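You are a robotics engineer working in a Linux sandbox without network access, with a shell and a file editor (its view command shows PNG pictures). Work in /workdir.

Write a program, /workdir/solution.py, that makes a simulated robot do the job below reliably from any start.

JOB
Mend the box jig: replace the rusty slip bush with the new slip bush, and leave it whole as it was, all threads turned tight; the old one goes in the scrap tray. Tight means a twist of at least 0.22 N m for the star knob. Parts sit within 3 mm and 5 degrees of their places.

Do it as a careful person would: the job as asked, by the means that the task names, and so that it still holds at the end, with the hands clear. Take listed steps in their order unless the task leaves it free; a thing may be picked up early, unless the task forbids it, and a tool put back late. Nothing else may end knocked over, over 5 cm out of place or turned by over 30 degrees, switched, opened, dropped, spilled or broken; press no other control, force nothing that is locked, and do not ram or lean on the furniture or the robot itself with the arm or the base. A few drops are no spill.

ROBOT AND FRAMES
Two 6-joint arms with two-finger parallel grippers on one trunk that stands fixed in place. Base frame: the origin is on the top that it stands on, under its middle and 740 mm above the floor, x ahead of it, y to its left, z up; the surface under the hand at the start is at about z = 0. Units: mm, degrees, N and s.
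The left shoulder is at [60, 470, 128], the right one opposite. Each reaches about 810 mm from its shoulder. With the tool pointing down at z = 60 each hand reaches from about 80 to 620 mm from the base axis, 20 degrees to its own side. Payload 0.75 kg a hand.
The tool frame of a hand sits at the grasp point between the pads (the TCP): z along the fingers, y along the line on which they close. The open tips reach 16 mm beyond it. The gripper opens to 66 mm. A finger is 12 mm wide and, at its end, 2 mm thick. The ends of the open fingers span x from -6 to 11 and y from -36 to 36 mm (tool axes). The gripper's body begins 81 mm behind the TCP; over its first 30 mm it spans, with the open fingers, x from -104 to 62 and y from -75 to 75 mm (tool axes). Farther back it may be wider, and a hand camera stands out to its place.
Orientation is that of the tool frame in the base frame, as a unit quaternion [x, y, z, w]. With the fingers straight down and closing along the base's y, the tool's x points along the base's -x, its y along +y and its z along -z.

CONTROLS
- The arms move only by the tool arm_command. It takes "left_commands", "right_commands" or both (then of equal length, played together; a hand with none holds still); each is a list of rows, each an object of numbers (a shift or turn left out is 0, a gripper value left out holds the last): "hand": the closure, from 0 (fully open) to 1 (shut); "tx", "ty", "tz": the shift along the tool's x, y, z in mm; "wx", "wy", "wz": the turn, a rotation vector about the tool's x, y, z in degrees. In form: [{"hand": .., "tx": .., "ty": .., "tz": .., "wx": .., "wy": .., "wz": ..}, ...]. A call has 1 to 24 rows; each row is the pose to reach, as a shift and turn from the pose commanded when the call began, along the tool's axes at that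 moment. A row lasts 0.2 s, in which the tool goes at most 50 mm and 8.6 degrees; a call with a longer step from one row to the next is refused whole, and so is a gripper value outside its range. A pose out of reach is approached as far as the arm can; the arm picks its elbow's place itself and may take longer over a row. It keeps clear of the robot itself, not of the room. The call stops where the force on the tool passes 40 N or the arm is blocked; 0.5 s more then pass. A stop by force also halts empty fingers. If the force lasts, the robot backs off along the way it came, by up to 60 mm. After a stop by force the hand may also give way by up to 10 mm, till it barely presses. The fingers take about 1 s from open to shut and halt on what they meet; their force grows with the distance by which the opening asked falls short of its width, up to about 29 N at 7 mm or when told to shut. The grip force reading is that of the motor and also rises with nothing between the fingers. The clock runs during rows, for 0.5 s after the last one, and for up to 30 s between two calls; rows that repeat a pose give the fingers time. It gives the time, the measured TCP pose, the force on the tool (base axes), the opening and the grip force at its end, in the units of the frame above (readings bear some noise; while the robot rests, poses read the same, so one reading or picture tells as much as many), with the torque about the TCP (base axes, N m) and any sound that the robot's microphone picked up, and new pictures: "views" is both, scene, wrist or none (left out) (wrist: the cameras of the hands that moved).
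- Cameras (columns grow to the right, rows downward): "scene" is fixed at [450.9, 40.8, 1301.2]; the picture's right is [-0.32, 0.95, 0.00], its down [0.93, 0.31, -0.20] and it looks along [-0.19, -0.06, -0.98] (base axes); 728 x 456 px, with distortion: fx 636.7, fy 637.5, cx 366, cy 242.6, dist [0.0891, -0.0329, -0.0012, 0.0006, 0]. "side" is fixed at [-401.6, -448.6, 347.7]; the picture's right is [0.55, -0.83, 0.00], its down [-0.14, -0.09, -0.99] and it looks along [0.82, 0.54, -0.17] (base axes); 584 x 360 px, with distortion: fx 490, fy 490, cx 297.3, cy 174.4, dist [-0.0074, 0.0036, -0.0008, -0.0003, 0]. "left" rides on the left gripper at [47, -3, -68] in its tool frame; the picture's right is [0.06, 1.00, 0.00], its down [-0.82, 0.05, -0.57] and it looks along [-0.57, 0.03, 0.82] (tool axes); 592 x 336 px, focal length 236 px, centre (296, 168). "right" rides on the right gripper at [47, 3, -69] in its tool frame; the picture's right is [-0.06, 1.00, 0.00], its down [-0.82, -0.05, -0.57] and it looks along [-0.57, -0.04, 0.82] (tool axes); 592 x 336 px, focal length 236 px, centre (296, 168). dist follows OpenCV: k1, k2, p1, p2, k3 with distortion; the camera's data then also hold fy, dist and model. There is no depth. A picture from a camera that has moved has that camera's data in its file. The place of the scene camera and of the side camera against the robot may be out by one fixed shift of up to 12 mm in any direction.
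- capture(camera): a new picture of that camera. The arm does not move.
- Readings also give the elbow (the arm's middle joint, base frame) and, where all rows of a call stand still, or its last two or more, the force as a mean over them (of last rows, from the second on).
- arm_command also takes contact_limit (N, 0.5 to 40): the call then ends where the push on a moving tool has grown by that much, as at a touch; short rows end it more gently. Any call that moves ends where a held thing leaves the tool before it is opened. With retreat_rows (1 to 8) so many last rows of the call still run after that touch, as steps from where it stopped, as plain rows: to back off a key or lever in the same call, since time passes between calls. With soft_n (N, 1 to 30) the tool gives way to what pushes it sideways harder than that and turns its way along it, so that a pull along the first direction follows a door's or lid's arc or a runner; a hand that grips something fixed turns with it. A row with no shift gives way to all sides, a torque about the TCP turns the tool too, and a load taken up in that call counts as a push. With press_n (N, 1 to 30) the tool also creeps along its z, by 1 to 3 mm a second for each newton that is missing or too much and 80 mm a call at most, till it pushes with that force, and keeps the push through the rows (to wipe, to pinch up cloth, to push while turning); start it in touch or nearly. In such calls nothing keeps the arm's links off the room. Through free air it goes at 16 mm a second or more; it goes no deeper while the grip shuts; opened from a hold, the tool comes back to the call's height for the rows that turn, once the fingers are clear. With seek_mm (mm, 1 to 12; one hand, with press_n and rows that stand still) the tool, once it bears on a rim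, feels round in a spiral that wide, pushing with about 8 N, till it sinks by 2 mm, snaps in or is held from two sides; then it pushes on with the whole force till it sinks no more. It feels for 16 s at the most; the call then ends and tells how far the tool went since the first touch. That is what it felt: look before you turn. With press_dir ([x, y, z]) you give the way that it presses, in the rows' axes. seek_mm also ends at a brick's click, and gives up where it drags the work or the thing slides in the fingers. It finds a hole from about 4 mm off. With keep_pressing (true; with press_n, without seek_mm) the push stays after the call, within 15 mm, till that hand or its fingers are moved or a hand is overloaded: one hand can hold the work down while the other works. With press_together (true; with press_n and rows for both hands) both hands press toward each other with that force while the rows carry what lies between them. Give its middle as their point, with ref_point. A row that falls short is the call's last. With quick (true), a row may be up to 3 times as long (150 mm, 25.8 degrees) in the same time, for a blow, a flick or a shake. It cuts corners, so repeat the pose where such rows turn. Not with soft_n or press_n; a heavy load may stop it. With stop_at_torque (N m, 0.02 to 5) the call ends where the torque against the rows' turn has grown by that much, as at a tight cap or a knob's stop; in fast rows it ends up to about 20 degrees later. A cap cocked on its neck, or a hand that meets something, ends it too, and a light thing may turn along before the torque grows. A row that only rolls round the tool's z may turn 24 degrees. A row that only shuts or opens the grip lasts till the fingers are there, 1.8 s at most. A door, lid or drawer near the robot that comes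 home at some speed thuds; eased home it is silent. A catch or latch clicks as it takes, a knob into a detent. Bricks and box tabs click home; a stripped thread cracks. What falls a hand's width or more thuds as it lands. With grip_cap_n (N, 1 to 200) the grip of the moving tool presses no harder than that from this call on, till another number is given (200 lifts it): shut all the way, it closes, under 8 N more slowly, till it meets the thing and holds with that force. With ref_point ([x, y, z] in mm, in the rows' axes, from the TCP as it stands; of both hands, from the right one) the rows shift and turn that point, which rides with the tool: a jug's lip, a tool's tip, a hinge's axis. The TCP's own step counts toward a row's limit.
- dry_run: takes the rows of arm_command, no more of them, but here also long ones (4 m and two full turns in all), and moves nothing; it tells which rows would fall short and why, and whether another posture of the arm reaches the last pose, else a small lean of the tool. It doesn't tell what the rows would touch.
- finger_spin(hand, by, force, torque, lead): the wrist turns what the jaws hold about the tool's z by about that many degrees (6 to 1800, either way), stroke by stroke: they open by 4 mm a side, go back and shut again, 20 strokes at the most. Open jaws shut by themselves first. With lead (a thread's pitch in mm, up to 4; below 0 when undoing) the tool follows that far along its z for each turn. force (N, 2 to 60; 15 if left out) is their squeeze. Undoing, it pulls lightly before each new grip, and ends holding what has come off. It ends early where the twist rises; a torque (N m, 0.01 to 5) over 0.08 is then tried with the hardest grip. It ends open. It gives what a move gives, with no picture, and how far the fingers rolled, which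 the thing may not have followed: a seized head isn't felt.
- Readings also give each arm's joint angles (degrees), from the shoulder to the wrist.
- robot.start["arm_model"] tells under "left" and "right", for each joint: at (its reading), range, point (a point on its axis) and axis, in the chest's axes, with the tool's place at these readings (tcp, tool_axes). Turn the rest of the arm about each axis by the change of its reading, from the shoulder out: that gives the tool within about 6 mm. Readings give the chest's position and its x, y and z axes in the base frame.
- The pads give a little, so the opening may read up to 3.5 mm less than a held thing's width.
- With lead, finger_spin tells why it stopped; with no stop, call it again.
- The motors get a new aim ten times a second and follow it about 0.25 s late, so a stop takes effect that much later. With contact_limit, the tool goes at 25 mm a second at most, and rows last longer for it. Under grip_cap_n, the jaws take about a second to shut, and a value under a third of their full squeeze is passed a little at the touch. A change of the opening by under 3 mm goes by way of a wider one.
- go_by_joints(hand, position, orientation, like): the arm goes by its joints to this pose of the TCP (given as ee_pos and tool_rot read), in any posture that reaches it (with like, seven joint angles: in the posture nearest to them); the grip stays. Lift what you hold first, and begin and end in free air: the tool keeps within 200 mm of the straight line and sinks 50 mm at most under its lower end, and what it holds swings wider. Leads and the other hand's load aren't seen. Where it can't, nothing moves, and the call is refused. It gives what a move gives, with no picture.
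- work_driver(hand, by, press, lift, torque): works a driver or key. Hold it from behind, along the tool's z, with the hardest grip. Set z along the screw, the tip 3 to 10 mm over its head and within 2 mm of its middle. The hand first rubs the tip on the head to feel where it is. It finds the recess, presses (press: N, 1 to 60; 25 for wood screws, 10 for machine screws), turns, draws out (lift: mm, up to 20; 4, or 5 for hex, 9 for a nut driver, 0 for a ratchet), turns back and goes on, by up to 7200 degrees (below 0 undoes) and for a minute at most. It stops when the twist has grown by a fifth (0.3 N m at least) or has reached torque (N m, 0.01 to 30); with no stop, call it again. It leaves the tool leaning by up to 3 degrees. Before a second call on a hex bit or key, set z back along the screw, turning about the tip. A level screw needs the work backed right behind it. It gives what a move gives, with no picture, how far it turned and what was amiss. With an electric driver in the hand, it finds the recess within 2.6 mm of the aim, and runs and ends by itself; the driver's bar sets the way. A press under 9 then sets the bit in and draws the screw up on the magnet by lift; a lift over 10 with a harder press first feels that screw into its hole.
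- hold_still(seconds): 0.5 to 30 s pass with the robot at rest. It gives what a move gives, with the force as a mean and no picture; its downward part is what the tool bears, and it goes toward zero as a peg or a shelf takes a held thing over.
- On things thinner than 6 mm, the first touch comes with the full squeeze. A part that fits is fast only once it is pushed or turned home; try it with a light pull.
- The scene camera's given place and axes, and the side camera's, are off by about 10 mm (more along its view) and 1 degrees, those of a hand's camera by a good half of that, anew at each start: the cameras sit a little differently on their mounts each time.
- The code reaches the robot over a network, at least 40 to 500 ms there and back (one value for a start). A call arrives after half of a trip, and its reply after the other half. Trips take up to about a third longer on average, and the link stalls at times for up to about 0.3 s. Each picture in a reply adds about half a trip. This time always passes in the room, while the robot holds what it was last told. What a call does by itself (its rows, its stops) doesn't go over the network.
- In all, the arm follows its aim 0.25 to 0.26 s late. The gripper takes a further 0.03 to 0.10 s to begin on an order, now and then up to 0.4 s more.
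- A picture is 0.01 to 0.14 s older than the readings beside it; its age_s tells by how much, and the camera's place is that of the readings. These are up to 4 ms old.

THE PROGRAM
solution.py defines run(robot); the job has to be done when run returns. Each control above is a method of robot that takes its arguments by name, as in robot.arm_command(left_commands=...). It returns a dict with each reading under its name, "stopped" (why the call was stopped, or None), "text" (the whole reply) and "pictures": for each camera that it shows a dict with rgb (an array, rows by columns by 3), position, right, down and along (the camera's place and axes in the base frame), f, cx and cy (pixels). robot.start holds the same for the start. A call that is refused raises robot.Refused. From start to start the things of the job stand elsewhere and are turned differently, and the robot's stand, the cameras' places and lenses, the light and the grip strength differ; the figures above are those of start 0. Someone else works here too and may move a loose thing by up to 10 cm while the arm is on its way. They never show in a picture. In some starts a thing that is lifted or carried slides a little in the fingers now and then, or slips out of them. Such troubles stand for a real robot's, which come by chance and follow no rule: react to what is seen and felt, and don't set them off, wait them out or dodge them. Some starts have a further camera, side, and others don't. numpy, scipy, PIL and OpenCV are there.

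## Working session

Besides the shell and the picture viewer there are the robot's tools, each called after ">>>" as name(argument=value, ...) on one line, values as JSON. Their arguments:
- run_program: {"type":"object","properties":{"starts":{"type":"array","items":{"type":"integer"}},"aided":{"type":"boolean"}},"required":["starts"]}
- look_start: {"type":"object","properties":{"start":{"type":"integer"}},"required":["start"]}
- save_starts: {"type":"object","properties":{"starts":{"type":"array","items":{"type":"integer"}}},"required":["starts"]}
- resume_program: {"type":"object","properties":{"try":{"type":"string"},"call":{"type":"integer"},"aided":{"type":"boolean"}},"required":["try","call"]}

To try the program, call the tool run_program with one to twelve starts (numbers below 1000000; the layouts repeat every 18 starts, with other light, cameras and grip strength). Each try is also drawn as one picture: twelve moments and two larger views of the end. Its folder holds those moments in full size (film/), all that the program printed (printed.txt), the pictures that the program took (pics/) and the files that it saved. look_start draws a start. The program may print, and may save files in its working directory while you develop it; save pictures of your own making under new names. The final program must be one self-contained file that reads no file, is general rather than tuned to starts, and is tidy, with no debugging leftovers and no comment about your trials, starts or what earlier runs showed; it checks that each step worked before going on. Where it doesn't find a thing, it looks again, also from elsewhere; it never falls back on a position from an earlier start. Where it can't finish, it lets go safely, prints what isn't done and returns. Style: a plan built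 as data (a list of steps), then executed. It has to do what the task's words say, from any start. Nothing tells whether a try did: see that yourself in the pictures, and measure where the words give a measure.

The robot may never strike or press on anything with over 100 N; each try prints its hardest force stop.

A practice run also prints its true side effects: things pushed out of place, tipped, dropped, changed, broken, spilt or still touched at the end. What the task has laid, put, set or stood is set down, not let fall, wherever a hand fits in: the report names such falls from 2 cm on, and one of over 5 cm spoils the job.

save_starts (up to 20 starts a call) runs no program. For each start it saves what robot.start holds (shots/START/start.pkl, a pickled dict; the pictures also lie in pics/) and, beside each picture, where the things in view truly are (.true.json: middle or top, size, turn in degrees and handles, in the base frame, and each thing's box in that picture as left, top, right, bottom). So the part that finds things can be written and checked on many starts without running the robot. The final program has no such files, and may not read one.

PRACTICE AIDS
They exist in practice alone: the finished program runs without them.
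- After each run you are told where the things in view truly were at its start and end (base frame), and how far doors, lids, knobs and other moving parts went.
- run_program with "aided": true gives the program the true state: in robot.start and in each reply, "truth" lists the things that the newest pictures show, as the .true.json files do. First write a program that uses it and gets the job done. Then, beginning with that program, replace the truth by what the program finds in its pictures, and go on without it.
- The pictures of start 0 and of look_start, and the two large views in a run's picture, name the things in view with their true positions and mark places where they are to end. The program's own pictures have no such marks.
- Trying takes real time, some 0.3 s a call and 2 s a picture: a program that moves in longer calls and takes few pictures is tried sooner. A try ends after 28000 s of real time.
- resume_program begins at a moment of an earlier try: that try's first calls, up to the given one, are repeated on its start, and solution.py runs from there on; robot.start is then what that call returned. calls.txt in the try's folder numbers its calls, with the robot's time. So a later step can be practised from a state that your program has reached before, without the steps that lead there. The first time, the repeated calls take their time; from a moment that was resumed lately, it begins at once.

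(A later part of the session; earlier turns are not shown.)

```bash
cd /workdir && sed -n 900,1400p solution.py
```

```text
def wide_parts(cells, radius):
    """The cells of a map that a disc reaches while it stays inside a patch, whose small holes do not count."""
    depth = ndimage.distance_transform_edt(ndimage.binary_closing(cells, np.ones((5, 5)))) * CELL
    return ndimage.distance_transform_edt(depth <= radius) * CELL <= radius if depth.max() > radius else depth < 0


def patches(shown, crowded, allowed, half_size):
    """The allowed places and turns at which an oblong best covers shown cells, with no crowded ones around it."""
    reach = span(norm(np.array(half_size)) + 16, CELL)
    offsets = grid(reach, reach)
    yaws = np.arange(-90, 90, 5.0) if half_size[0] != half_size[1] else np.zeros(1)

    def share(cells, stamp):
        weights = (stamp / stamp.sum()).reshape(len(reach), -1)
        return cv2.filter2D(cells.astype(np.float32), -1, weights, borderType=cv2.BORDER_CONSTANT).ravel()

    scores = []
    for yaw in yaws:
        beyond = (np.abs(offsets @ turn(Z, yaw)[:2, :2]) - half_size).max(1)
        scores.append(share(shown, beyond <= 0) * (1 - share(crowded, (beyond > 5) & (beyond <= 16))) ** 2)
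    best, turns = np.max(scores, 0) * allowed.ravel(), yaws[np.argmax(scores, 0)]
    least = max(0.1, 0.25 * best.max())
    for _ in range(8 if len(yaws) == 1 else 3):
        cell = best.argmax()
        if best[cell] > least:
            yield shift(*CELLS[cell]) @ turn(Z, turns[cell])
        best[norm(CELLS - CELLS[cell]) < 2.5 * half_size[0]] = 0


def coloured_spots(view, thing, floors, ignored=False):
    """Spots at which a thing's colour shows, on a map of the heights at which it may rest."""
    own = view.colours[thing.colour]
    for floor in np.unique(floors[np.isfinite(floors)]):
        shown, counted, foreign = (view.plan(mask, floor + thing.level) for mask in (own, own > ignored, ~view.ground))
        narrow, allowed = ~wide_parts(shown, thing.half_size[0] + 10), floors == floor
        if (counted & narrow & allowed).any():
            crowded = np.maximum(shown, 0.5 * foreign) * narrow
            for spot in patches(counted & narrow, crowded, allowed, thing.half_size):
                yield lifted(spot, floor)


def knob_face_agrees(view, frame):
    """Tells whether the knob's end face may have its colour: as blue as the rest on top, and steel below."""
    facing = unit(inverse(frame)[:3, 3] - KNOB.middle)[2]
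    inner, outer = (view.read(view.colours[BLUE], view.project(carry(frame, raised(circle(radius), z)))).mean()
                    for radius, z in ((7.2, 24 * (facing > 0)), (12.5, 24)))
    return abs(facing) < 0.35 or (inner > outer - 0.4 if facing > 0 else inner < 0.5)


def likeness(view, thing, fit):
    """From 0 to 1, how well a fit explains the edges and the colours that a picture shows."""
    if fit.count < 12:
        return 0.0
    cover, clear = view.cover(thing.shape, fit.pose), view.hidden == 0
    inside = (cv2.erode(cover, np.ones((5, 5), np.uint8)) > 0) & clear
    width = 2 * int(5 * view.focal[0] / max(fit.pose[2, 3], 50)) + 1
    around = (cv2.dilate(cover, np.ones((width, width), np.uint8)) > cover) & clear
    if inside.sum() < 20 or around.sum() < 20:
        return 0.0
    own = view.colours[thing.colour]
    ground = view.ground & ~own
    filled = min(1.0, own[inside].mean() / (0.1 if thing is KNOB else 0.3)) * np.sqrt(1 - ground[inside].mean())
    if thing is KNOB and not knob_face_agrees(view, fit.pose):
        filled *= 0.4
    apart = (1 - own[around].mean()) ** 3 if thing in (OLD, KNOB) else 0.7 + 0.3 * ground[around].mean()
    return fit.support * min(1.0, fit.count / 65) * filled * apart


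def fit_resting(view, thing, spot, rest, slide, sweep, doubt, tries):
    """Fit a thing that rests near a spot, sliding and turning it on the level."""
    pivot = inverse(view.camera) @ spot
    blur = max(1.2, 1.2 * view.focal[0] / norm(pivot[:3, 3]))
    steps = grid(span(slide, 3), span(slide, 3), [0], [0], [0], span(sweep, min(8, 300 / thing.half_size[1] / 1.5)))
    return view.locate(thing.shape, pivot @ rest, doubt, steps, pivot, blur=blur, tries=tries)


def streak(view, spot, yaws):
    """The sighting of a steel bush that lies: its flanks mirror the bench, but its back shows as a grey streak."""
    points = grid([0], span(16, 2), np.arange(-5, 42, 2))
    template = np.maximum(np.abs(points[:, 1]) - np.where(points[:, 2] < 18, 6, 9), np.abs(points[:, 2] - 18) - 18) < 1
    grey = cv2.GaussianBlur(view.colours[METAL].astype(np.float32), (0, 0), 1)
    lying, _ = NEW.rests[1]
    for steps in ((span(12, 3), span(12, 3), yaws), (span(3, 1), span(3, 1), span(10, 2.5))):
        spots = spot @ twists(grid(steps[0], steps[1], [0], [0], [0], steps[2]))
        seen = view.sample(grey, view.project(carry(inverse(view.camera) @ spots @ lying, points)))
        agreement = unit(seen - seen.mean(1, keepdims=True)) @ unit(template - template.mean())
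        spot = spots[agreement.argmax()]
    pixels = view.project(carry(inverse(view.camera) @ spot @ lying, points[template]))
    clear = (view.contains(pixels) & (view.read(view.hidden, pixels) == 0)).mean()
    return Sighting(2.5 * (agreement.max() - 0.6) * clear ** 2, spot @ lying)


def sighting(view, thing, fit):
    return Sighting(likeness(view, thing, fit), view.camera @ fit.pose)


def afloat(view, part, found, floors):
    """A sighting that has the part sunk into what is under it is drawn towards the camera, or else doubted."""
    middle = carry(found.place, part.middle)
    depth = read_map(floors, middle) + min(part.middle[2], 12) - middle[2]
    if askew(found.place) and 2 < depth < 20:
        ray = view.camera[:3, 3] - middle
        return Sighting(found.merit, shift(*ray * depth / ray[2]) @ found.place)
    return Sighting(found.merit * (0.7 if depth > 6 else 1), found.place)


def tumbled(view, part, spot):
    """The sighting of a part that is near a spot, turned anyhow."""
    centre = inverse(view.camera) @ lifted(spot, min(15, part.level))
    blur = max(1.2, 1.5 * view.focal[0] / norm(centre[:3, 3]))
    pivots = centre @ twists(grid(span(9, 3), span(9, 3), [0], [0], [0], span(6, 3) if part is BAR else [0]))
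    ranked = []
    for rest in tumbles(part):
        rest = rest @ shift(*-part.middle)
        edges = view.visible_edges(part.shape, centre @ rest, np.zeros_like(view.hidden))
        if len(edges.points) > 12:
            scores = view.rank(edges, pivots @ rest, blur)
            ranked.append((scores.max(), pivots[scores.argmax()], rest))
    fits = [view.locate(part.shape, pivot @ rest, TUMBLED, None, pivot)
            for _, pivot, rest in sorted(ranked, key=lambda entry: -entry[0])[:10]]
    return max((sighting(view, part, fit) for fit in fits), key=by_merit, default=Sighting(0.0, spot))


def track(view, thing, last):
    """The sighting of a thing that is still about where it was."""
    view = view.isolated(RUST) if thing is OLD else view
    spot, doubt = shift(*carry(last, Z * thing.level / 2)), TUMBLED if askew(last) else RESTING
    best = sighting(view, thing, fit_resting(view, thing, spot, inverse(spot) @ last, 9, 0, doubt, 2))
    if thing is NEW and posture(last) == 1:
        heading = np.degrees(np.arctan2(last[1, 2], last[0, 2]))
        return max(best, streak(view, shift(*carry(last, 22 * Z) - 12 * Z), heading + span(12, 12)), key=by_merit)
    return best


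def track_seated(view, part, last):
    """The sighting of a part on the jig, by as much of it as stands above the plate."""
    shown = replace(part, shape=[prism for prism in part.shape if part.seat_level + prism.low >= 62])
    spot, sweep = shift(*last[:3, 3]), 36 * (part is KNOB)
    fit = fit_resting(view, shown, spot, inverse(spot) @ last, 3, sweep, (2, 2, 4, 1, 1, 15 if sweep else 1), 3)
    return Sighting(fit.support * (likeness(view, shown, fit) > 0.2), view.camera @ fit.pose)


def search(view, thing, spots, doubt=RESTING, uneven=np.zeros(PLAN_SIZE, bool)):
    """Sightings of a thing near some spots, the likeliest first; on uneven ground it may be turned anyhow."""
    view = view.isolated(RUST) if thing is OLD else view
    best, oblong = [], thing.half_size[0] != thing.half_size[1]
    for spot in spots:
        found = [streak(view, spot, np.arange(0, 360, 15))] if thing is NEW else []
        for rest, period in thing.rests:
            yaws = np.arange(0, period, 45) if period == 360 else [0]
            slide, sweep = max(12, 0.35 * thing.half_size[0]), 6 if oblong else period / len(yaws) / 2
            fits = [fit_resting(view, thing, spot @ turn(Z, yaw), rest, slide, sweep, doubt, 3 if len(yaws) == 1 else 1)
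                    for yaw in yaws]
            found += [sighting(view, thing, fit) for fit in fits]
        best.append((max(found, key=by_merit), spot))
    best.sort(key=lambda entry: -entry[0].merit)
    found = [level for level, _ in best]
    for _, spot in best[:3]:
        close = norm(gap(spot, view.camera)[:3]) < 320
        if close and found[0].merit < 0.65 and read_map(uneven, spot[:3, 3]):
            leaning = tumbled(view, thing, spot)
            if leaning.merit > found[0].merit + 0.1:
                found.append(leaning)
    return sorted(found, key=by_merit, reverse=True)


# ---------------------------------------------------------------- room to move

def surface(shape, frame):
    return carry(frame, np.concatenate([prism.surface for prism in shape]))


# The rail, the housing and the camera of the hand, as boxes in the tool's frame.
HAND = (((-36, -77, -210), (36, 77, -81)), ((-104, -32, -210), (36, 32, -81)), ((30, -20, -210), (62, 20, -52)))
HAND_CORNERS = np.concatenate([grid(*zip(*box)) for box in HAND])


def outside_box(points, low, high):
    return np.maximum(np.subtract(low, points), points - high).max(1)


def room_for_hand(tool, obstacles, closed, opened):
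    """The gaps that are left around the fingers, over their travel, and around the rest of the hand."""
    points = carry(inverse(tool), obstacles[norm(obstacles - carry(tool, (0, 0, -90))) < 210])
    x, y, back = points[:, 0], np.abs(points[:, 1]), 16 - points[:, 2]
    fingers = np.max([-back, back - 97, closed / 2 - y, y - opened / 2 - 2 - 0.42 * back,
                      x - 9 - 0.19 * back, -1 - 0.38 * back - x], 0)
    body = np.min([outside_box(points, *box) for box in HAND], 0)
    return fingers.min(initial=99), body.min(initial=carry(tool, HAND_CORNERS)[:, 2].min())


def berth(tool, width, obstacles):
    """By how much the fingers can open beyond a width, and the gaps then left around them and the hand."""
    for play in (16, 12, 8):
        fingers, body = room_for_hand(tool, obstacles, width, width + play)
        if fingers > 1.5:
            break
    return play, fingers, body


def room_on_way(tool, obstacles, opening, load):
    """The least gap around the hand, and around the points of its load, which are in the tool's frame."""
    room = min(room_for_hand(tool, obstacles, 0, opening))
    if load is None:
        return min(room, tool[2, 3] - 16)
    near = carry(inverse(tool), obstacles[norm(obstacles - tool[:3, 3]) < 160])
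    return min(room, outside_box(near, load.min(0), load.max(0)).min(initial=carry(tool, load)[:, 2].min()))


def route(arm, goal, obstacles, load, cramped):
    """The stops on a short way to a pose that leaves room for the hand, and keeps its load over open ground."""
    def rooms(tools):
        return np.array([min(room_on_way(tool, obstacles, arm.opening, load), arm.elbow_room(tool)) for tool in tools])

    stops, postures, above = [arm.tool, goal], [arm.joints, arm.posture_for(goal, spare=1)], []
    if postures[1] is None:
        raise Trouble(f"a place is out of the {arm.side} hand's reach")
    for end, aside, rise in product((0, 1), np.r_[[(0, 0)], circle(95, corners=8)], (0, 20, 45, 80, 130, 190)):
        stop = arm.within_reach(shift(*aside, rise) @ stops[end])
        joints = arm.posture_for(stop, spare=2)
        if joints is not None and rooms([stop])[0] > 8:
            if norm(gap(stop, stops[end])[:2]) < 0.3 * rise:
                above.append((end, len(stops)))
            stops.append(stop)
            postures.append(joints)

    points, rolls = np.array(stops)[:, :3, 3], np.array(postures)[:, 5]
    lengths = norm(points[:, None] - points) + 0.3 * np.abs(rolls[:, None] - rolls) + 25
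    if load is not None:
        lengths *= 1 + 3 * share_over(near_to(obstacles, 18) | cramped, points)

    # Legs are checked only once they lie on the best way, and the unchecked ones grow dearer as the search goes on.
    # Straight up from either end is always free.
    costs, checked = 1.3 * lengths, np.zeros(lengths.shape, bool)
    for a, b in above:
        checked[a, b] = checked[b, a] = True
    for _ in range(300):
        totals, before = dijkstra(costs, indices=1, return_predecessors=True)
        if not np.isfinite(totals[0]):
            break
        way = [0]
        while way[-1] != 1:
            way.append(before[way[-1]])
        legs = [leg for leg in zip(way, way[1:]) if not checked[leg]]
        if not legs:
            return [stops[number] for number in way[1:]]
        for a, b in legs:
            room = rooms(tool for tool, _ in arm.line(postures[a], postures[b], 15))
            squeeze = (np.maximum(18 - room, 0) ** 2).sum() if room.min() > 2 else np.inf
            costs[a, b] = costs[b, a] = lengths[a, b] + squeeze
            checked[a, b] = checked[b, a] = True
        costs[~checked] *= 1.005
    raise Trouble(f"there is no clear way for the {arm.side} hand")


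def share_over(cells, points):
    """For each pair of points, how much of the line between them runs over the cells of a map."""
    shares = np.linspace(0, 1, 20)[:, None, None, None]
    lines = shares * points[:, None] + (1 - shares) * points
    return cells.flat[cell_of(lines.reshape(-1, 3))].reshape(lines.shape[:-1]).mean(0)


def way_out(part, place, obstacles):
    """The level shift that takes a part best clear of the obstacles beside it, or topples a bar that is on edge."""
    points = surface(part.shape, place)
    walls = KDTree(obstacles[obstacles[:, 2] > points[:, 2].min() + 3])
    ways = np.outer((-30, 30), place[:2, 2]) if part is BAR and posture(place) == 1 else circle(50, corners=16)
    return max(raised(ways, 0),
               key=lambda way: sum(np.sqrt(walls.query(points + share * way)[0].min()) for share in (0.2, 0.5, 1)))


def footprint(frame, half_x, half_y):
    """The cells of the bench under an oblong."""
    return (np.abs(carry(inverse(frame), raised(CELLS, 0))[:, :2]) < (half_x, half_y)).all(1).reshape(PLAN_SIZE)


def cell_of(points):
    index = np.round((points[:, :2] - CELLS[0]) / CELL).astype(int)
    return np.ravel_multi_index(index.T, PLAN_SIZE, mode="clip")


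def read_map(cells, point):
    return cells.flat[cell_of(point[None])[0]]


def near_to(points, distance):
    """The cells of the bench that lie within a distance of some points, as seen from above."""
    unmarked = np.ones(len(CELLS), bool)
    unmarked[cell_of(points)] = False
    return ndimage.distance_transform_edt(unmarked.reshape(PLAN_SIZE)) * CELL <= distance


class Bench:
    """Where the bench is bare, and how high the things stand that are no part of the job."""

    def __init__(self, shoulders):
        self.camera_rise = 0.0      # by how much the fixed camera is higher than it says
        self.bare = np.zeros(PLAN_SIZE, bool)
        self.tall = np.zeros(PLAN_SIZE, bool)
        self.standing = np.zeros((0, 3))
        robot = [Prism(circle(46), 0, 100, BLACK), Prism(circle(32), 100, 600, BLACK)]    # with the arms' own margin
        for x, y, _ in shoulders:
            robot += [Prism(circle(115, x - 45, y), 0, 20, BLACK), Prism(circle(65, x - 20, y), 20, 160, BLACK)]
        self.robot = surface(robot, UPRIGHT)
        self.under_robot = near_to(self.robot, 8)

    def learn(self, view, known):
        """Map the bench from a picture, but for the pixels of known things."""
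        pieces, _ = ndimage.label(ndimage.binary_opening(view.plan(view.colours[WOOD], 0), np.ones((4, 4))))
        self.bare |= (pieces > 0) & (np.bincount(pieces.ravel())[pieces] > (90 / CELL) ** 2)
        lit = view.plan(~view.colours[BLACK] & (known == 0), 0) & ~self.bare & ~self.under_robot
        wide = ndimage.binary_opening(ndimage.binary_closing(lit, np.ones((9, 9))) & ~self.bare, np.ones((14, 14)))
        clutter = ndimage.binary_dilation(wide, iterations=2) & ~self.bare

        # The small things are low; the wide ones may rise as steeply as the leaflet does from its foot.
        pieces, _ = ndimage.label(clutter)
        self.tall = clutter & (np.bincount(pieces.ravel())[pieces] > (140 / CELL) ** 2)
        heights = np.where(self.tall, np.minimum(2.1 * CELL * ndimage.distance_transform_edt(~self.bare), 270), LOW)
        clutter[::2], clutter[:, ::2] = False, False
        self.standing = np.c_[CELLS[clutter.ravel()], heights[clutter]]

    def block(self, place):
        """Note that something stands at a place that was taken for bare."""
        self.standing = np.r_[self.standing, surface([Prism(circle(15), 0, 35, GREY)], shift(*place[:2, 3]))]

    def cramped(self):
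        """The cells in which a hand has little room, for the tall things beside them."""
        return ndimage.binary_dilation(self.tall, iterations=25)

    def floors(self):
        """The bench's height in the cells in which a loose thing may be."""
        beyond = ((CELLS[:, 0] < -95) | (CELLS[:, 0] > 500)).reshape(PLAN_SIZE)
        return np.where(ndimage.binary_dilation(self.tall, iterations=3) | self.under_robot | beyond, np.nan, 0.0)


# ---------------------------------------------------------------- the job

Hold = namedtuple("Hold", "arm part grip")      # grip: the tool's pose in the part's frame
Option = namedtuple("Option", "merit place")
Choice = namedtuple("Choice", "merit arm grip place")
NO_OPTION = Option(-np.inf, None)
COMFORT = 20.0                                  # the merit of a pose with all the room that is wanted
LEAN = 48.0                                     # the leeway of the tool where a part is merely set down
STROKE = 288.0                                  # a whole number of the knob's ten gripping faces
ATTEMPTS = 6
MISHAPS = (Trouble, LookupError, ValueError)    # the latter two where a search or a fit comes up empty
SNUG, TIGHT = 0.1, 0.32                         # twists on the knob in N m, beyond its free running


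class Job:
    """What is known of the bench, and the skills that the plan's steps are made of."""

    def __init__(self, robot):
        self.link = Link(robot)
        self.arms = [Arm(self.link, side) for side in ("right", "left")]
        self.arm = self.arms[0]         # the one at work
        self.bench = Bench([arm.shoulder for arm in self.arms])
        self.jig = None
        self.hole = 0.0                 # where along the jig the rusty bush was found
        self.places = {}                # where each thing was last seen or put
        self.seated = {OLD, BAR, KNOB}
        self.hold = None
        self.lost_at = None             # where a thing was last missed
        self.failed = []                # poses of the tool from which a part could not be taken
        self.free_running = []          # the torques read while the knob ran freely

    # The jig and what is around it

    def seat_of(self, part):
        return self.jig @ shift(0, self.hole if part in (OLD, NEW) else 0, part.seat_level)

    def place_of(self, part):
        return self.arm.tool @ inverse(self.hold.grip) if self.hold and self.hold.part is part else self.places[part]

    def jig_as_it_is(self, but=None):
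        seated = self.seated - {but}
        return jig_shape(None if seated & {OLD, NEW} else self.hole, BAR in seated)

    def obstacles(self, but=None):
        in_hand = self.hold.part if self.hold else None
        things = [surface(thing.shape, place) for thing, place in self.places.items() if thing not in (but, in_hand)]
        jig = [] if self.jig is None else [surface(self.jig_as_it_is(but) + UNDER_PLATE, self.jig)]
        standing = self.bench.standing
        if but in self.places and but is not in_hand:
            standing = standing[norm(standing[:, :2] - self.places[but][:2, 3]) > 20]
        return np.concatenate([self.bench.robot + self.arm.error[6:], standing] + jig + things)

    def nearest_arm(self, place):
        return min(self.arms, key=lambda arm: norm(arm.shoulder - place[:3, 3]))

    def spots(self, part, towards, arms, openness=0.0):
        """Free places on the bench for a part: first those near a point, in the open and in easy reach of the arms."""
        free = self.bench.bare & ~near_to(self.obstacles(but=part), 12) & (CELLS[:, 0] > 0).reshape(PLAN_SIZE)
        depth = (ndimage.distance_transform_edt(free) * CELL).ravel()
        length = part.half_size[1] - part.half_size[0]
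        cells = np.flatnonzero(depth > part.half_size[0] + (14 if length else 26))
        found = []
        strain = sum(np.maximum(np.abs(norm(CELLS[cells] - arm.shoulder[:2]) - 380) - 160, 0) for arm in arms)
        costs = (norm(CELLS[cells] - towards[:2]) + 2 * np.maximum(170 - norm(CELLS[cells]), 0)
                 + 6 * strain - openness * np.minimum(depth[cells], 100))
        for cell in cells[np.argsort(costs)][::4]:
            if len(found) < 16 and all(norm(CELLS[cell] - spot[:2, 3]) > 45 for spot in found):
                for yaw in (0, 20, -20, 45, -45, 65, -65) if length else (0,):
                    spot = shift(*CELLS[cell]) @ turn(Z, yaw)
                    if depth[cell_of(carry(spot, span(length, 6)[:, None] * Y))].min() > part.half_size[0] + 8:
                        found.append(spot)
                        break
        return found

    # Seeing

    def look(self):
        """A picture from the hand at work, whose errors are learnt anew where the jig is in it."""
        arm = self.arm
        view = arm.look()
        hidden = view.hidden.copy()
        if self.hold:
            hidden |= view.cover(self.hold.part.shape, inverse(self.hold.grip @ arm.mount))
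        if KNOB in self.seated:
            hidden |= view.cover([Prism(circle(20), 90, 122, BLUE)], inverse(view.camera) @ self.jig)
        searches = [((2.5, 2.5, 2.5, 0.5, 0.5, 0.5), None),
                    ((4, 4, 4, 1, 1, 1), grid(span(9, 3), span(9, 3), span(4, 4), [0], [0], [0]))]
        if not arm.calibrated:
            searches = [((15, 15, 15, 3, 3, 3), grid(span(56, 4), span(56, 4), span(12, 12), [0], [0], span(6, 3)))]
        for doubt, steps in searches:
            fit = view.locate(self.jig_as_it_is(), inverse(view.camera) @ self.jig, doubt, steps,
                              inverse(arm.mount) if arm.calibrated else None, hidden, blur=2.5)
            if fit.support > 0.66 and fit.count > (110 if arm.calibrated else 250):
                spread = 12 * np.linalg.inv(fit.firmness) if arm.calibrated else np.zeros((6, 6))
                if np.diag(spread)[:3].max() > 2 ** 2:
                    break
                for _ in range(1 if arm.calibrated else 2):
                    arm.learn_pose(self.jig @ inverse(arm.mount @ fit.pose), spread)
                view.camera, arm.calibrated = arm.tool @ arm.mount, True
                break
        return view

    def overview(self):
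        """A picture from the fixed camera, with both arms out of its way."""
        for arm in self.arms:
            self.park(arm)
        view = View(self.link.call("capture", camera="scene")["pictures"]["scene"])
        view.camera = lifted(view.camera, self.bench.camera_rise)
        return view

    def floors(self, part):
        """The map of the heights at which a loose part may rest."""
        floors = self.bench.floors()
        if TRAY in self.places:
            floors[footprint(self.places[TRAY], *TRAY.half_size)] = 4
        floors[footprint(self.jig, 60, 130)] = 10
        floors[footprint(self.jig, 30, 118)] = 62
        for y in BUSH_ROW:
            floors[footprint(self.jig @ shift(0, y), 10, 10)] = 62 if y == self.hole else 80
        if BAR in self.seated or part is BAR:
            floors[footprint(self.jig, 14, 114)] = 90
        return floors

    def sightings(self, view, thing):
        """Where in a picture a loose thing may be, on the bench or fallen on something; the likeliest place first."""
        if thing is TRAY:
            return search(view, thing, coloured_spots(view, thing, self.bench.floors()))
        floors = self.floors(thing)
        uneven = near_to(self.obstacles(but=thing), 30) & (self.lost_at is not None)
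        if thing is NEW:
            view.hidden |= view.cover(POST_FOOT, inverse(view.camera) @ shift(*self.arm.error[6:]))
            steel = view.cover(self.jig_as_it_is()[1:], inverse(view.camera) @ self.jig)
            spots = [*coloured_spots(view, thing, np.where(floors < 62, floors, np.nan), steel),
                     *self.grey_spots(view, floors)]
            uneven &= floors >= 62
        else:
            spots = coloured_spots(view, thing, floors)
        found = search(view, thing, spots, uneven=uneven)
        return sorted((afloat(view, thing, one, floors) for one in found), key=by_merit, reverse=True)

    def grey_spots(self, view, floors):
        """Spots near the latest loss on which steel does not show by its colour: the jig's plate and low clutter."""
        for offset in grid(span(40, 20), span(40, 20), [0]) if self.lost_at is not None else ():
            spot = self.lost_at + offset
            spot[2] = read_map(floors, spot) or LOW * ~read_map(self.bench.bare, spot)
            seen = carry(inverse(view.camera), spot)
            if spot[2] >= LOW and norm(seen) < 320 and view.contains(view.project(seen)):
                yield shift(*spot)

    def note(self, thing, sightings, least):
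        """Note the place of the best sighting, if it is good enough; tells whether it is."""
        merit, place = max(sightings, key=by_merit, default=Sighting(0, None))
        if merit > least:
            self.places[thing] = place
        return merit > least

    def sight(self, thing, benefit=DOUBT):
        """Look for a thing from where the hand is, with some benefit of the doubt; tells whether it was seen."""
        view, last = self.look(), self.places[thing]
        if thing in self.seated:
            return self.note(thing, [track_seated(view, thing, last)], 0.42)
        still = track(view, thing, last)
        if askew(still.place):
            still = still._replace(place=afloat(view, thing, still, self.floors(thing)).place)
        if still.merit < SURE + DOUBT - benefit:
            near = [found for found in self.sightings(view, thing) if norm(gap(found.place, last)[:3]) < 150]
```

```bash
cd /workdir && sed -n 1400,2009p solution.py | head -c 29000
```

```text
            near = [found for found in self.sightings(view, thing) if norm(gap(found.place, last)[:3]) < 150]
            if self.note(thing, near, max(thing.sure, still.merit + 0.1)):
                return True
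        return self.note(thing, [still], thing.sure - benefit)

    def miss(self, thing, point):
        self.places.pop(thing, None)
        self.seated.discard(thing)
        self.lost_at = point * (1, 1, 0)

    def stand_over(self, point, height):
        """Bring the camera of a free hand over a point; tells whether one could get there."""
        for arm in sorted(self.arms, key=lambda arm: norm(arm.shoulder - point) + 120 * (arm is not self.arm)):
            if self.vantage(arm, point, height) is not None:
                self.use(arm)
                stance = self.vantage(arm, point, height)       # anew, now that the arm knows its errors
                if stance is not None:
                    arm.set_fingers(FULL_OPENING)
                    self.travel(stance)
                    return True
        return False

    def views_of_bench(self):
        """Pictures from over the place of the latest loss, from the fixed camera, then from all over the bench."""
        middle = self.jig[:3, 3] if self.lost_at is None else self.lost_at
        if self.lost_at is not None and self.stand_over(middle, 210):
            yield self.look()
        yield self.overview()
        for point in sorted(grid((100, 220, 340), np.arange(-540, 400, 180), [0]), key=lambda p: norm(p - middle)):
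            if self.stand_over(point, 210):
                yield self.look()

    def fell_back(self, part):
        """Tells whether a part that was lost over its seat has dropped into it."""
        seat = lifted(self.seat_of(part), THREAD_LENGTH * (part is KNOB))
        if norm(self.lost_at[:2] - seat[:2, 3]) > 70 or not self.stand_over(seat[:3, 3], part.waist + 50):
            return False
        self.places[part] = seat
        self.seated.add(part)
        if not self.sight(part) or norm(gap(self.places[part], seat)[:3]) > 5:
            self.miss(part, self.lost_at)
        return part in self.seated

    def find(self, thing):
        """Seek a loose thing all over the bench, and then once more with less proof asked of it."""
        if thing is not TRAY and self.lost_at is not None and self.fell_back(thing):
            return
        for benefit in (0, DOUBT / 2):
            tried = []
            for view in self.views_of_bench():
                for merit, place in self.sightings(view, thing)[:4]:
                    point = place[:3, 3]
                    if merit > thing.sure - DOUBT and all(norm(point - other) > 25 for other in tried):
                        tried.append(point)
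                        if self.confirm(thing, place, benefit):
                            return
        raise Lost(f"the {thing.name} is nowhere to be seen")

    def confirm(self, thing, place, benefit):
        """Tells whether a close look shows a thing at about this place."""
        self.places[thing] = place
        if self.stand_over(place[:3, 3], 90 + thing.half_size[1]) and self.sight(thing, benefit):
            self.lost_at = None
        else:
            del self.places[thing]
        return thing in self.places

    def check_load(self):
        if self.hold and self.arm.opening < 0.6 * girth(self.hold.part, self.hold.grip):
            part, self.hold = self.hold.part, None
            self.miss(part, self.arm.tool[:3, 3])
            raise Trouble(f"the {part.name} has slipped out of the fingers")

    def see_grip(self):
        """See how the part sits in the hand."""
        self.check_load()
        arm, part, grip = self.hold
        view, pivot = self.look(), inverse(arm.mount) @ shift(part.pad_offset, 0, 8)
        view.hidden = cv2.erode(view.hidden, np.ones((17, 17), np.uint8))
        doubt = (2.5, 0.4, 2.5, 0.7, 4, 8 if part is KNOB else 0.7)
        fit = view.locate(part.shape, inverse(grip @ arm.mount), doubt, None, pivot)
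        if fit.support < 0.68:
            steps = grid(span(14, 2), [0], span(10, 2), [0], span(28, 4), [0])
            other = view.locate(part.shape, inverse(grip @ arm.mount), doubt, steps, pivot)
            fit = other if other.support > fit.support + 0.1 else fit
        if fit.support > 0.45:
            self.hold = Hold(arm, part, inverse(arm.mount @ fit.pose))

    # Moving

    def option(self, arm, part, grip, places, obstacles, roll=0.0):
        """The best of some places, and of the turns about the part's axis, for a hand with this grip."""
        best, width = NO_OPTION, girth(part, grip)
        tips = carry(grip, grid((-1, 9), (-width / 2 - 8, width / 2 + 8), [16]))
        for number, place in enumerate(places):
            floor = surface(part.shape, place)[:, 2].min()
            for spun in (place @ turn(Z, spin) for spin in np.arange(0, 360, max(part.period, 15))):
                tool = spun @ grip
                cost = 0.3 * number + 25 * max(0, abs(tool[2, 1]) - 0.1)
                if tool[2, 2] > -0.45 or abs(tool[2, 1]) > 0.5 or carry(spun, tips)[:, 2].min() < floor - 1.5:
                    continue
                raised_tool = lifted(tool, part.entry + 12)
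                cost += 0.15 * arm.strain(tool) + sum(8 for other in self.failed if norm(gap(tool, other)) < 25)
                if norm(arm.to_wrist(raised_tool)) > 595 or COMFORT - cost <= best.merit:
                    continue
                play, fingers, body = berth(tool, width, obstacles)
                merit = min(fingers, 8) + 0.5 * min(body, 24) - 0.5 * (16 - play) - cost
                if min(fingers, body) < 0.5 or merit <= best.merit:
                    continue
                joints = arm.posture_for(tool)
                if joints is not None and arm.posture_for(raised_tool) is not None:
                    merit -= 0.004 * abs(joints[5] - roll) + 0.1 * max(0, abs(joints[5] - roll) - 125, 35 - joints[4])
                    best = max(best, Option(merit, spun), key=by_merit)
            if best.merit > COMFORT - 1 - 0.3 * number:
                break
        return best

    def vantage(self, arm, point, height):
        """A pose above a point, or drawn back towards the shoulder, from which the hand's camera sees it."""
        obstacles, towards = self.obstacles(), unit((arm.shoulder - point) * (1, 1, 0))
        outward = np.degrees(np.arctan2(-towards[1], -towards[0]))
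        for back in (0, 50, 100, 150, 200):
            for yaw in (0, outward, 90, -90, 180) if back < 60 else (outward,):
                tool = pointing_down(point + height * Z + back * towards, yaw)
                if arm.posture_for(tool) is not None and min(room_for_hand(tool, obstacles, 0, 66)) > 25:
                    return tool
        return None

    def travel(self, goal, arm=None):
        arm = arm or self.arm
        load = surface(self.hold.part.shape, inverse(self.hold.grip)) if self.hold and self.hold.arm is arm else None
        stops = route(arm, goal, self.obstacles(), load, self.bench.cramped())
        self.go(*stops, arm=arm, pace=35 if load is None else 25)

    def go(self, *goals, arm=None, **options):
        went = (arm or self.arm).move(*goals, **options)
        self.check_load()
        if not went:
            raise Trouble(f"a move fell short ({fell_short(self.link.last)})")

    def settle(self, goal, within, pace=12.0, short=0.0):
        """Bring the hand to rest at a pose, or where it touches down if that is only so far short of it."""
        went = self.arm.settle(goal, within, pace)
        self.check_load()
        if not went:
            if norm(gap(goal, self.arm.tool)[:3]) > short:
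                raise Trouble(f"the {self.arm.side} hand has met something on its way")
            self.arm.relax()

    def park(self, arm):
        outward = np.sign(arm.shoulder[1])
        rest = pointing_down(arm.shoulder + (260, 30 * outward, 160), -10 * outward)
        if norm(gap(rest, arm.tool)[:3]) > 60:
            self.travel(rest, arm)

    def use(self, arm):
        """Put one arm to work: the other stands back, and this one learns its errors from the jig."""
        for other in self.arms:
            if other is not arm:
                self.park(other)
        self.arm = arm
        for offset in ((-20, 0, 230), (-60, 40, 260), (-40, -40, 210), (-100, 0, 240)):
            if arm.calibrated:
                return
            if arm.mount is None:
                arm.find_mount()
            stance = self.vantage(arm, carry(self.jig, offset) * (1, 1, 0), offset[2])
            if stance is not None:
                self.travel(stance)
                if arm.mount is not None or arm.find_mount():
                    self.look()
        if not arm.calibrated:
            raise Trouble(f"the {arm.side} hand's camera does not make out the jig")

    # Handling

    def choose(self, part, targets, leeway):
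        """The arm and the grip with the most room, both at the part and at one of the targets."""
        obstacles, place, best = self.obstacles(but=part), self.places[part], Choice(-np.inf, None, None, None)
        leeway = min(leeway, part.leeway) if part in self.seated else leeway
        for arm in sorted(self.arms, key=lambda arm: arm is not self.arm) if targets else ():
            for grip, cost in grips(part, place, targets[0], leeway):
                cost += 3 * (arm is not self.arm) + 20 * max(0, underside(place @ grip) - 0.3)
                if best.merit >= 2 * COMFORT - 1 - cost:
                    continue
                here = self.option(arm, part, grip, [place], obstacles)
                if here.merit + COMFORT - cost > best.merit:
                    there = self.option(arm, part, grip, targets, obstacles)
                    best = max(best, Choice(here.merit + there.merit - cost, arm, grip, here.place), key=by_merit)
        return best if best.arm else None

    def pick(self, part, grip, place, trusted):
        """Close in on a part, looking again on the way; tells whether it was there to be taken."""
        arm, loose, width = self.arm, part not in self.seated, girth(part, grip)
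        opening = width + berth(place @ grip, width, self.obstacles(but=part))[0]
        in_sight = 24 / max(underside(place @ grip), 0.1)       # from higher up, the part is out of the picture
        arm.set_fingers(FULL_OPENING if loose and in_sight > 65 else opening)
        self.travel(arm.within_reach(lifted(place @ grip, min(65, in_sight) if loose else part.entry + 12)))
        for height, within in ((24, 2.0), (0, 1.0)) if loose else ((0, 1.0),):
            if not self.sight(part) and not trusted:
                self.miss(part, place[:3, 3])
                return False
            seen = spun_like(part, self.places[part], place)
            if norm(gap(seen, place)[:3]) > 14 or norm(gap(seen, place)[3:]) > 20:
                return False
            place = seen
            if arm.opening > opening + 2:
                arm.set_fingers(opening)
            self.settle(lifted(place @ grip, height), within, short=5 * (loose and not height))
        arm.set_fingers(0)
        if abs(arm.opening - width) > 4:
            self.let_go()
            return False
        self.lift_out(part, inverse(place) @ arm.tool)
        return True

    def lift_out(self, part, grip):
        arm, start = self.arm, self.arm.tool
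        self.hold = Hold(arm, part, grip)
        arm.move(lifted(start, part.entry + 14), pace=4, free=False, contact_limit=30)
        self.check_load()
        if part in self.seated and arm.tool[2, 3] < start[2, 3] + part.entry:
            self.go(start, pace=4, free=False)
            self.let_go()
            raise Trouble(f"the {part.name} does not come off")
        self.seated.discard(part)
        self.see_grip()

    def let_go(self, rise=32):
        """Open the fingers and draw the hand up."""
        arm, self.hold = self.arm, None
        arm.set_fingers(arm.opening + 14)
        self.go(arm.within_reach(lifted(arm.tool, rise)), pace=10)

    def resting_places(self, part, way, towards):
        """Places near a point at which a part can rest in one posture, and from which it can be taken further."""
        giver = self.arm if self.hold else self.nearest_arm(self.places[part])
        taker = self.nearest_arm(self.places.get(TRAY, self.jig) if part is OLD else self.jig)
        heading = np.degrees(np.arctan2(*(towards - giver.shoulder)[1::-1]))
        places = laid(part, self.spots(part, towards, {giver, taker}, 3.0), way, heading)
        obstacles, onward = self.obstacles(but=part), laid(part, [UPRIGHT], max(way - 1, 0), 0)[0]
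        return [place for place in places
                if any(self.option(taker, part, grip, [place], obstacles).merit > COMFORT / 2
                       for grip, _ in grips(part, place, onward, 0))] or places

    def nudge(self, part):
        """Press the shut fingertips on a loose part that cannot be gripped, and draw it towards open ground."""
        obstacles, points = self.obstacles(but=part), surface(part.shape, self.places[part])
        way, middle = shift(*way_out(part, self.places[part], obstacles)), carry(self.places[part], part.middle)
        top = np.r_[middle[:2], points[norm(points[:, :2] - middle[:2]) < 12, 2].max()]
        best = Choice(-3, None, None, None)
        for arm, yaw in product(self.arms, range(0, 360, 30)) if part not in self.seated else ():
            tool = pointing_down(top, yaw) @ shift(-4, 0, -16)
            if all(arm.posture_for(stop) is not None for stop in (way @ tool, lifted(tool, 40))):
                room = min(min(room_for_hand(stop, obstacles, 0, 0)) for stop in (tool, way @ tool))
                best = max(best, Choice(room, arm, None, tool), key=by_merit)
        if best.arm is None:
            self.miss(part, middle)
            raise Trouble(f"no hand can get at the {part.name}")
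        self.use(best.arm)
        self.travel(lifted(best.place, 30))
        self.arm.set_fingers(0)
        self.miss(part, carry(way, middle))
        self.go(lifted(best.place, -6), lifted(way @ best.place, -6), pace=3, free=False)
        self.go(lifted(self.arm.tool, 40), pace=10, free=False)

    def fetch(self, part, targets, leeway=LEAN):
        """Get a part into a hand that can take it to one of its targets, if need be by way of the bench."""
        for _ in range(8):
            missed_at = self.lost_at if self.failed else None
            if part not in self.places:
                self.find(part)
            place, stations = self.places[part], []

            # A part that is found again where a close look missed it is merely hard to see from there.
            trusted = missed_at is not None and norm(missed_at[:2] - place[:2, 3]) < 12
            way = posture(place)
            choice = self.choose(part, targets(), leeway) if way == posture(targets()[0]) else None
            for next_way in dict.fromkeys((max(way - 1, 0), way)):
                if choice is None:
                    stations = self.resting_places(part, next_way, (place if way else targets()[0])[:3, 3])
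                    choice = self.choose(part, stations, LEAN)
            if choice is None:
                self.nudge(part)
                continue
            reach_known = choice.arm.calibrated
            self.use(choice.arm)
            if not reach_known:
                continue
            self.failed.append(choice.place @ choice.grip)
            if self.pick(part, choice.grip, choice.place, trusted):
                self.failed.clear()
                if not stations:
                    return
                self.set_down(stations)
        raise Trouble(f"the {part.name} could not be taken up")

    def carry_over(self, targets, height, roll=None):
        """Bring the part in the hand over the best of the targets, and tell which that is."""
        arm, part, grip = self.hold
        place = self.option(arm, part, grip, targets, self.obstacles(), arm.joints[5] if roll is None else roll).place
        if place is None:
            raise Trouble(f"the {part.name} sits too badly in the hand to be placed")
        self.travel(arm.within_reach(lifted(place @ grip, height)))
        self.see_grip()
        return place

    def lower(self, place):
        """Lower the part in the hand until it rests; tells whether that is at its place."""
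        for height, pace in ((8, 10), (-3, 2.5), (-7, 2.5), (-11, 2.5), (-15, 2.5), (-19, 2.5)):
            goal = lifted(place @ self.hold.grip, height)
            went = self.arm.move(goal, pace=pace, free=height > 0)
            self.check_load()
            if not went or height < 0 and self.arm.bears_above(lifted(goal, -1)):
                break
        return self.height_over(place) < 10 and went

    def set_down(self, targets):
        place, part = self.carry_over(targets, 35), self.hold.part
        if not self.lower(place):
            self.bench.block(place)
            raise Trouble(f"something is in the way of the {part.name}")
        self.places[part] = place
        self.arm.relax()
        self.let_go(45)
        if not self.sight(part):
            self.miss(part, place[:3, 3])
            self.find(part)

    def put_in(self, part, floor=0.0, roll=0.0):
        """Lower the part in the hand into its hole or over its stud, down to some height above its seat."""
        seat = self.carry_over([self.seat_of(part)], part.entry + 16, roll)
        for _ in range(3):
            self.settle(lifted(seat @ self.hold.grip, part.entry + 6), 1.0, pace=4)
            if self.feed(seat, floor):
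                self.places[part] = lifted(seat, floor)
                return
            self.go(lifted(self.arm.tool, part.entry + 16 - self.height_over(seat)), pace=4, free=False)
            self.see_grip()
        raise Trouble(f"the {part.name} does not go into its place")

    def feed(self, seat, floor):
        """Lower the part step by step, feeling round where it bears on a rim; tells whether it got down."""
        arm, part, grip = self.hold
        line, seeks = seat @ grip, 0
        for _ in range(8):
            aim = max(min(self.height_over(seat) - 6, part.entry - 4), floor - 3)
            self.go(lifted(line, aim), pace=2, free=False)
            if aim < floor and self.height_over(seat) < floor + min(2.5, (part.entry - floor) / 2):
                return True
            if arm.bears_above(lifted(line, aim)):
                seeks += 1
                if seeks > 2:
                    break
                arm.seek(7)
                line = lifted(arm.tool, -self.height_over(seat))
        return False

    def height_over(self, seat):
        return self.place_of(self.hold.part)[2, 3] - seat[2, 3]

    # The knob on its stud

    def grip_knob(self, roll):
        """Shut the fingers on two faces of the knob, with the wrist at about this roll; tells how high the knob is."""
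        grip, _ = next(grips(KNOB, UPRIGHT, UPRIGHT, 0))

        def stance():
            frames = [shift(*self.places[KNOB][:3, 3]) @ turn(Z, yaw_of(self.places[KNOB]) + spin) @ grip
                      for spin in range(0, 360, 36)]
            rolls = [self.arm.posture_for(frame) for frame in frames]
            return frames[np.argmin([np.inf if joints is None else abs(joints[5] - roll) for joints in rolls])]

        self.arm.set_fingers(KNOB.width + 16)
        if norm(gap(stance(), self.arm.tool)[:3]) > 12:
            self.travel(self.arm.within_reach(lifted(stance(), 24)))
        else:
            self.go(stance())
        if not self.sight(KNOB):
            self.let_go()
            raise Trouble("the star knob is not to be seen on its stud")
        miss = gap(stance(), self.arm.tool)
        if norm(miss[:2]) > 1 or abs(miss[2]) > 2.5 or abs(miss[5]) > 2:
            self.settle(stance(), 1.2)
        self.arm.set_fingers(0)
        if abs(self.arm.opening - KNOB.width) > 4:
            raise Trouble("the fingers have missed the star knob")
        return self.places[KNOB][2, 3] - KNOB.seat_level

    def turn_knob(self, angle, **options):
        """Turn the gripped knob, clockwise down its thread; tells whether it went all the way."""
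        before = self.arm.joints[5]
        went = self.arm.roll(angle, advance=PITCH * angle / 360, **options)
        turned = self.arm.joints[5] - before
        self.places[KNOB] = moved(self.places[KNOB], np.array([0, 0, -PITCH * turned / 360, 0, 0, -turned]))
        return went

    def knob_comes_off(self):
        """Try the gripped knob with a light pull."""
        start = self.arm.tool
        self.go(lifted(start, 7), pace=2, free=False)
        if self.arm.tool[2, 3] > start[2, 3] + 3:
            return True
        self.go(lifted(start, -1), pace=2, free=False)
        return False

    def arm_for_knob(self):
        return min(self.arms, key=lambda arm: max(norm(arm.to_wrist(pointing_down(carry(self.jig, 140 * Z)))), 565)
                   + 5 * (arm is not self.arm))

    # The steps of the plan

    def survey(self):
        view = self.overview()
        found = search(view, JIG, coloured_spots(view, JIG, np.zeros(PLAN_SIZE)), (15, 15, 10, 1, 1, 5))
        if not found or found[0].merit < SURE - DOUBT:
            raise Trouble("the jig is not to be seen")
        jig = found[0].place
        self.bench.camera_rise -= jig[2, 3]
        view.camera = lifted(view.camera, -jig[2, 3])
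        self.jig = shift(*jig[:2, 3]) @ turn(Z, yaw_of(jig))
        self.places.update({part: self.seat_of(part) for part in (BAR, KNOB)})
        self.bench.learn(view, view.cover(JIG.shape, inverse(view.camera) @ self.jig) | view.colours[YELLOW])
        self.note(TRAY, self.sightings(view, TRAY), SURE)

    def undo_knob(self):
        self.use(self.arm_for_knob())
        for _ in range(14):
            if KNOB not in self.seated:
                return
            height = self.grip_knob(STROKE / 2)
            if not self.turn_knob(-STROKE):
                raise Trouble("the star knob does not turn")
            grip = inverse(self.places[KNOB]) @ self.arm.tool
            if height > THREAD_LENGTH - 1.7 and self.knob_comes_off():
                self.seated.discard(KNOB)
                self.lift_out(KNOB, grip)
        raise Trouble("the star knob does not come off its thread")

    def set_aside(self, part):
        def targets():
            middle = self.jig[:3, 3]
            return self.spots(part, middle - 60 * X + 100 * unit(self.arm.shoulder - middle), [self.arm])

        if not self.hold:
            self.fetch(part, targets)
        self.set_down(targets())

    def find_rusty(self):
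        for height in (150, 190, 120):
            if not self.stand_over(self.jig[:3, 3] - 10 * X, height):
                continue
            view = self.look()
            jig = inverse(view.camera) @ self.jig
            tops = [view.project(carry(jig, raised(circle(8.5, 0, y), 80))) for y in BUSH_ROW]
            rust = [(view.read(view.colours[RUST], top) & view.contains(top)).mean() for top in tops]
            if max(rust) > 0.5:
                self.hole = BUSH_ROW[np.argmax(rust)]
                self.places[OLD] = self.seat_of(OLD)
                return
        raise Trouble("no bush looks rusty")

    def tray_places(self):
        if TRAY not in self.places:
            self.find(TRAY)
        tray = shift(*self.places[TRAY][:2, 3], 4) @ turn(Z, yaw_of(self.places[TRAY]))
        spots = [tray @ shift(x, y) for x, y in ((0, 0), (0, -30), (0, 30), (-15, -35), (-15, 35))]
        return laid(OLD, spots, posture(self.place_of(OLD)), yaw_of(tray))

    def scrapped(self):
        if OLD not in self.places or TRAY not in self.places:
            return False
        middle = carry(inverse(self.places[TRAY]) @ self.places[OLD], 18 * Z)
        return (np.abs(middle[:2]) < TRAY.half_size).all() and middle[2] < 30

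    def scrap(self):
        if OLD not in self.places:
            self.find(OLD)
        if self.scrapped():
            return
        self.fetch(OLD, self.tray_places)
        for height in (80, 130, 190):
            place = self.carry_over(self.tray_places(), height)
            if self.sight(TRAY):
                break
        else:
            self.miss(TRAY, place[:3, 3])
            raise Trouble("the scrap tray has gone")
        self.set_down(self.tray_places())
        self.sight(TRAY)
        if not self.scrapped():
            raise Trouble("the rusty bush is not in the tray")

    def fit(self, part):
        if part not in self.places:
            self.find(part)
        if part not in self.seated:
            self.fetch(part, lambda: [self.seat_of(part)], part.leeway)
            self.put_in(part)
            self.seated.add(part)
            self.let_go()
        if not self.sight(part) or norm(gap(self.places[part], self.seat_of(part))[:3]) > 3:
            self.miss(part, self.seat_of(part)[:3, 3])
            raise Trouble(f"the {part.name} is not to be seen in its place")

    def start_knob(self):
        self.fetch(KNOB, lambda: [self.seat_of(KNOB)], KNOB.leeway)
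        self.put_in(KNOB, THREAD_LENGTH, -STROKE / 2)
        self.turn_knob(STROKE / 2 - self.arm.joints[5], pace=12.5, stop_at_torque=0.15)
        if self.knob_comes_off():
            raise Trouble("the star knob has not caught its thread")
        self.seated.add(KNOB)
        self.hold = None

    def tighten(self):
        arm, twists_read = self.arm, [0.0]
        for _ in range(14):
            height = self.grip_knob(-STROKE / 2)
            while arm.joints[5] < STROKE / 2 - 6:
                rest = STROKE / 2 - arm.joints[5]
                if max(twists_read) < SNUG and self.turn_knob(rest, pace=12.5, stop_at_torque=0.12):
                    if height > 2.5:
                        self.free_running.append(arm.torque)
                        break
                else:
                    self.turn_knob(4)
                twists_read.append(arm.torque - np.median(self.free_running or [0.1]))
                if min(twists_read[-2:]) > TIGHT:
                    self.let_go()
                    if not self.sight(KNOB) or self.places[KNOB][2, 3] > KNOB.seat_level + 2.5:
                        raise Trouble("the star knob is not down on the bar")
                    return
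        raise Trouble("the star knob does not come tight")

    def finish(self):
        """Take both hands clear, and see that the rusty bush is still in the tray."""
        view = self.overview()
        tray = view.cover(TRAY.shape, inverse(view.camera) @ self.places.get(TRAY, self.jig)) > 0
        if (view.colours[RUST] & tray).sum() < 12:
            self.miss(OLD, self.tray_places()[0][:3, 3])
            self.scrap()
            self.overview()

    # When a step goes wrong

    def recover(self):
        """Get the hand at work free, with what it holds set down on the bench."""
        if self.hold:
            self.check_load()
            self.go(self.arm.within_reach(lifted(self.arm.tool, 20)), pace=5, free=False)
            part, place = self.hold.part, self.place_of(self.hold.part)
            as_held = lifted(shift(*-place[:3, 3]) @ place, place[2, 3] - surface(part.shape, place)[:, 2].min())
            self.set_down(self.resting_places(part, posture(place), place[:3, 3])
                          + [shift(*spot[:3, 3]) @ as_held for spot in self.spots(part, place[:3, 3], [self.arm])])
        elif self.arm.tool[2, 3] < 150:
            self.let_go()

    def attempt(self, step):
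        """Do a step, beginning it anew after a mishap; tells whether it is done."""
        for count in range(ATTEMPTS):
            try:
                if count:
                    self.recover()
                step.skill(self, *step.arguments)
                return True
            except MISHAPS as mishap:
                print(f"Trying to {step.aim}: {mishap}.")
                if isinstance(mishap, Lost):
                    break
        return False

    def withdraw(self):
        """Put down what is in the hand, right below it if nowhere else, and take the hands clear."""
        with suppress(*MISHAPS):
            self.recover()
        with suppress(*MISHAPS):
            if self.hold:
                place = self.place_of(self.hold.part)
                self.lower(lifted(place, -surface(self.hold.part.shape, place)[:, 2].min()))
                self.let_go()
        for arm in self.arms:
            with suppress(*MISHAPS):
                self.park(arm)


Step = namedtuple("Step", "aim skill arguments")
PLAN = [
    Step("find the jig and the tray", Job.survey, ()),
    Step("find the new bush", Job.find, (NEW,)),
    Step("undo the star knob", Job.undo_knob, ()),
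    Step("set the star knob aside", Job.set_aside, (KNOB,)),
    Step("set the keeper bar aside", Job.set_aside, (BAR,)),
    Step("find the rusty bush", Job.find_rusty, ()),
    Step("put the rusty bush in the scrap tray", Job.scrap, ()),
    St
```

```bash
cd /workdir && ls runs/052_start3023/pics | grep png | tr '\n' ' '; echo; awk '$2>265 && $2<800 && $4=="capture"' runs/052_start3023/calls.txt | tr '\n' ';'
```

```text
000_left.png 000_right.png 000_scene.png 000_side.png 006_scene.png 007_scene.png 008_right.png 011_right.png 015_right.png 019_right.png 028_right.png 038_right.png 049_right.png 059_right.png 069_right.png 077_right.png 086_right.png 096_right.png 103_right.png 105_right.png 112_right.png 115_right.png 120_right.png 122_right.png 129_right.png 132_right.png 136_right.png 143_right.png 147_right.png 148_right.png 150_right.png 159_right.png 160_right.png 164_right.png 169_right.png 174_right.png 182_right.png 185_right.png 189_right.png 193_right.png 196_scene.png 199_right.png 203_right.png 205_right.png 208_right.png 212_right.png 214_scene.png 217_right.png 220_right.png 225_right.png 229_right.png 232_right.png 234_scene.png 237_right.png 240_right.png 245_right.png 248_right.png 251_right.png 254_scene.png 257_right.png 260_right.png 263_right.png 267_right.png 270_right.png 273_right.png 276_right.png 280_right.png 283_right.png 285_left.png 287_left.png 290_left.png 295_right.png 298_right.png 301_right.png 306_left.png 310_right.png 313_right.png 317_left.png 321_left.png 324_left.png 328_right.png 331_right.png 334_right.png 336_right.png 342_right.png 344_right.png 351_right.png 354_right.png 356_right.png 361_right.png 363_right.png 369_right.png 372_right.png 375_right.png 379_right.png 381_right.png 390_right.png 393_right.png 396_right.png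 400_right.png 402_right.png 410_right.png 414_right.png 417_right.png 421_right.png 424_right.png 433_right.png 440_right.png 447_right.png 454_right.png 460_right.png 466_right.png 473_right.png 485_right.png 487_scene.png 
133 266.4 s capture;137 270.7 s capture;142 277.0 s capture;149 287.2 s capture;152 292.2 s capture;155 310.3 s capture;158 333.1 s capture;160 349.4 s capture;163 362.6 s capture;166 384.5 s capture;168 391.5 s capture;171 399.6 s capture;174 409.7 s capture;176 415.2 s capture;179 426.5 s capture;182 437.1 s capture;186 452.5 s capture;189 461.8 s capture;192 471.6 s capture;194 477.0 s capture;197 489.0 s capture;200 499.8 s capture;204 516.0 s capture;207 526.1 s capture;210 533.1 s capture;212 538.6 s capture;215 550.5 s capture;218 556.7 s capture;221 562.4 s capture;224 569.5 s capture;227 575.5 s capture;230 582.8 s capture;233 592.2 s capture;236 600.9 s capture;239 610.7 s capture;241 619.4 s capture;243 623.9 s capture;246 629.7 s capture;250 637.7 s capture;253 648.0 s capture;256 656.6 s capture;260 671.9 s capture;264 679.8 s capture;267 687.3 s capture;271 699.9 s capture;274 705.2 s capture;277 708.6 s capture;281 716.3 s capture;284 724.6 s capture;287 736.1 s capture;289 741.5 s capture;294 750.6 s capture;296 756.6 s capture;303 765.4 s capture;306 778.9 s capture;308 780.4 s capture;312 786.7 s capture;314 792.9 s capture;
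```

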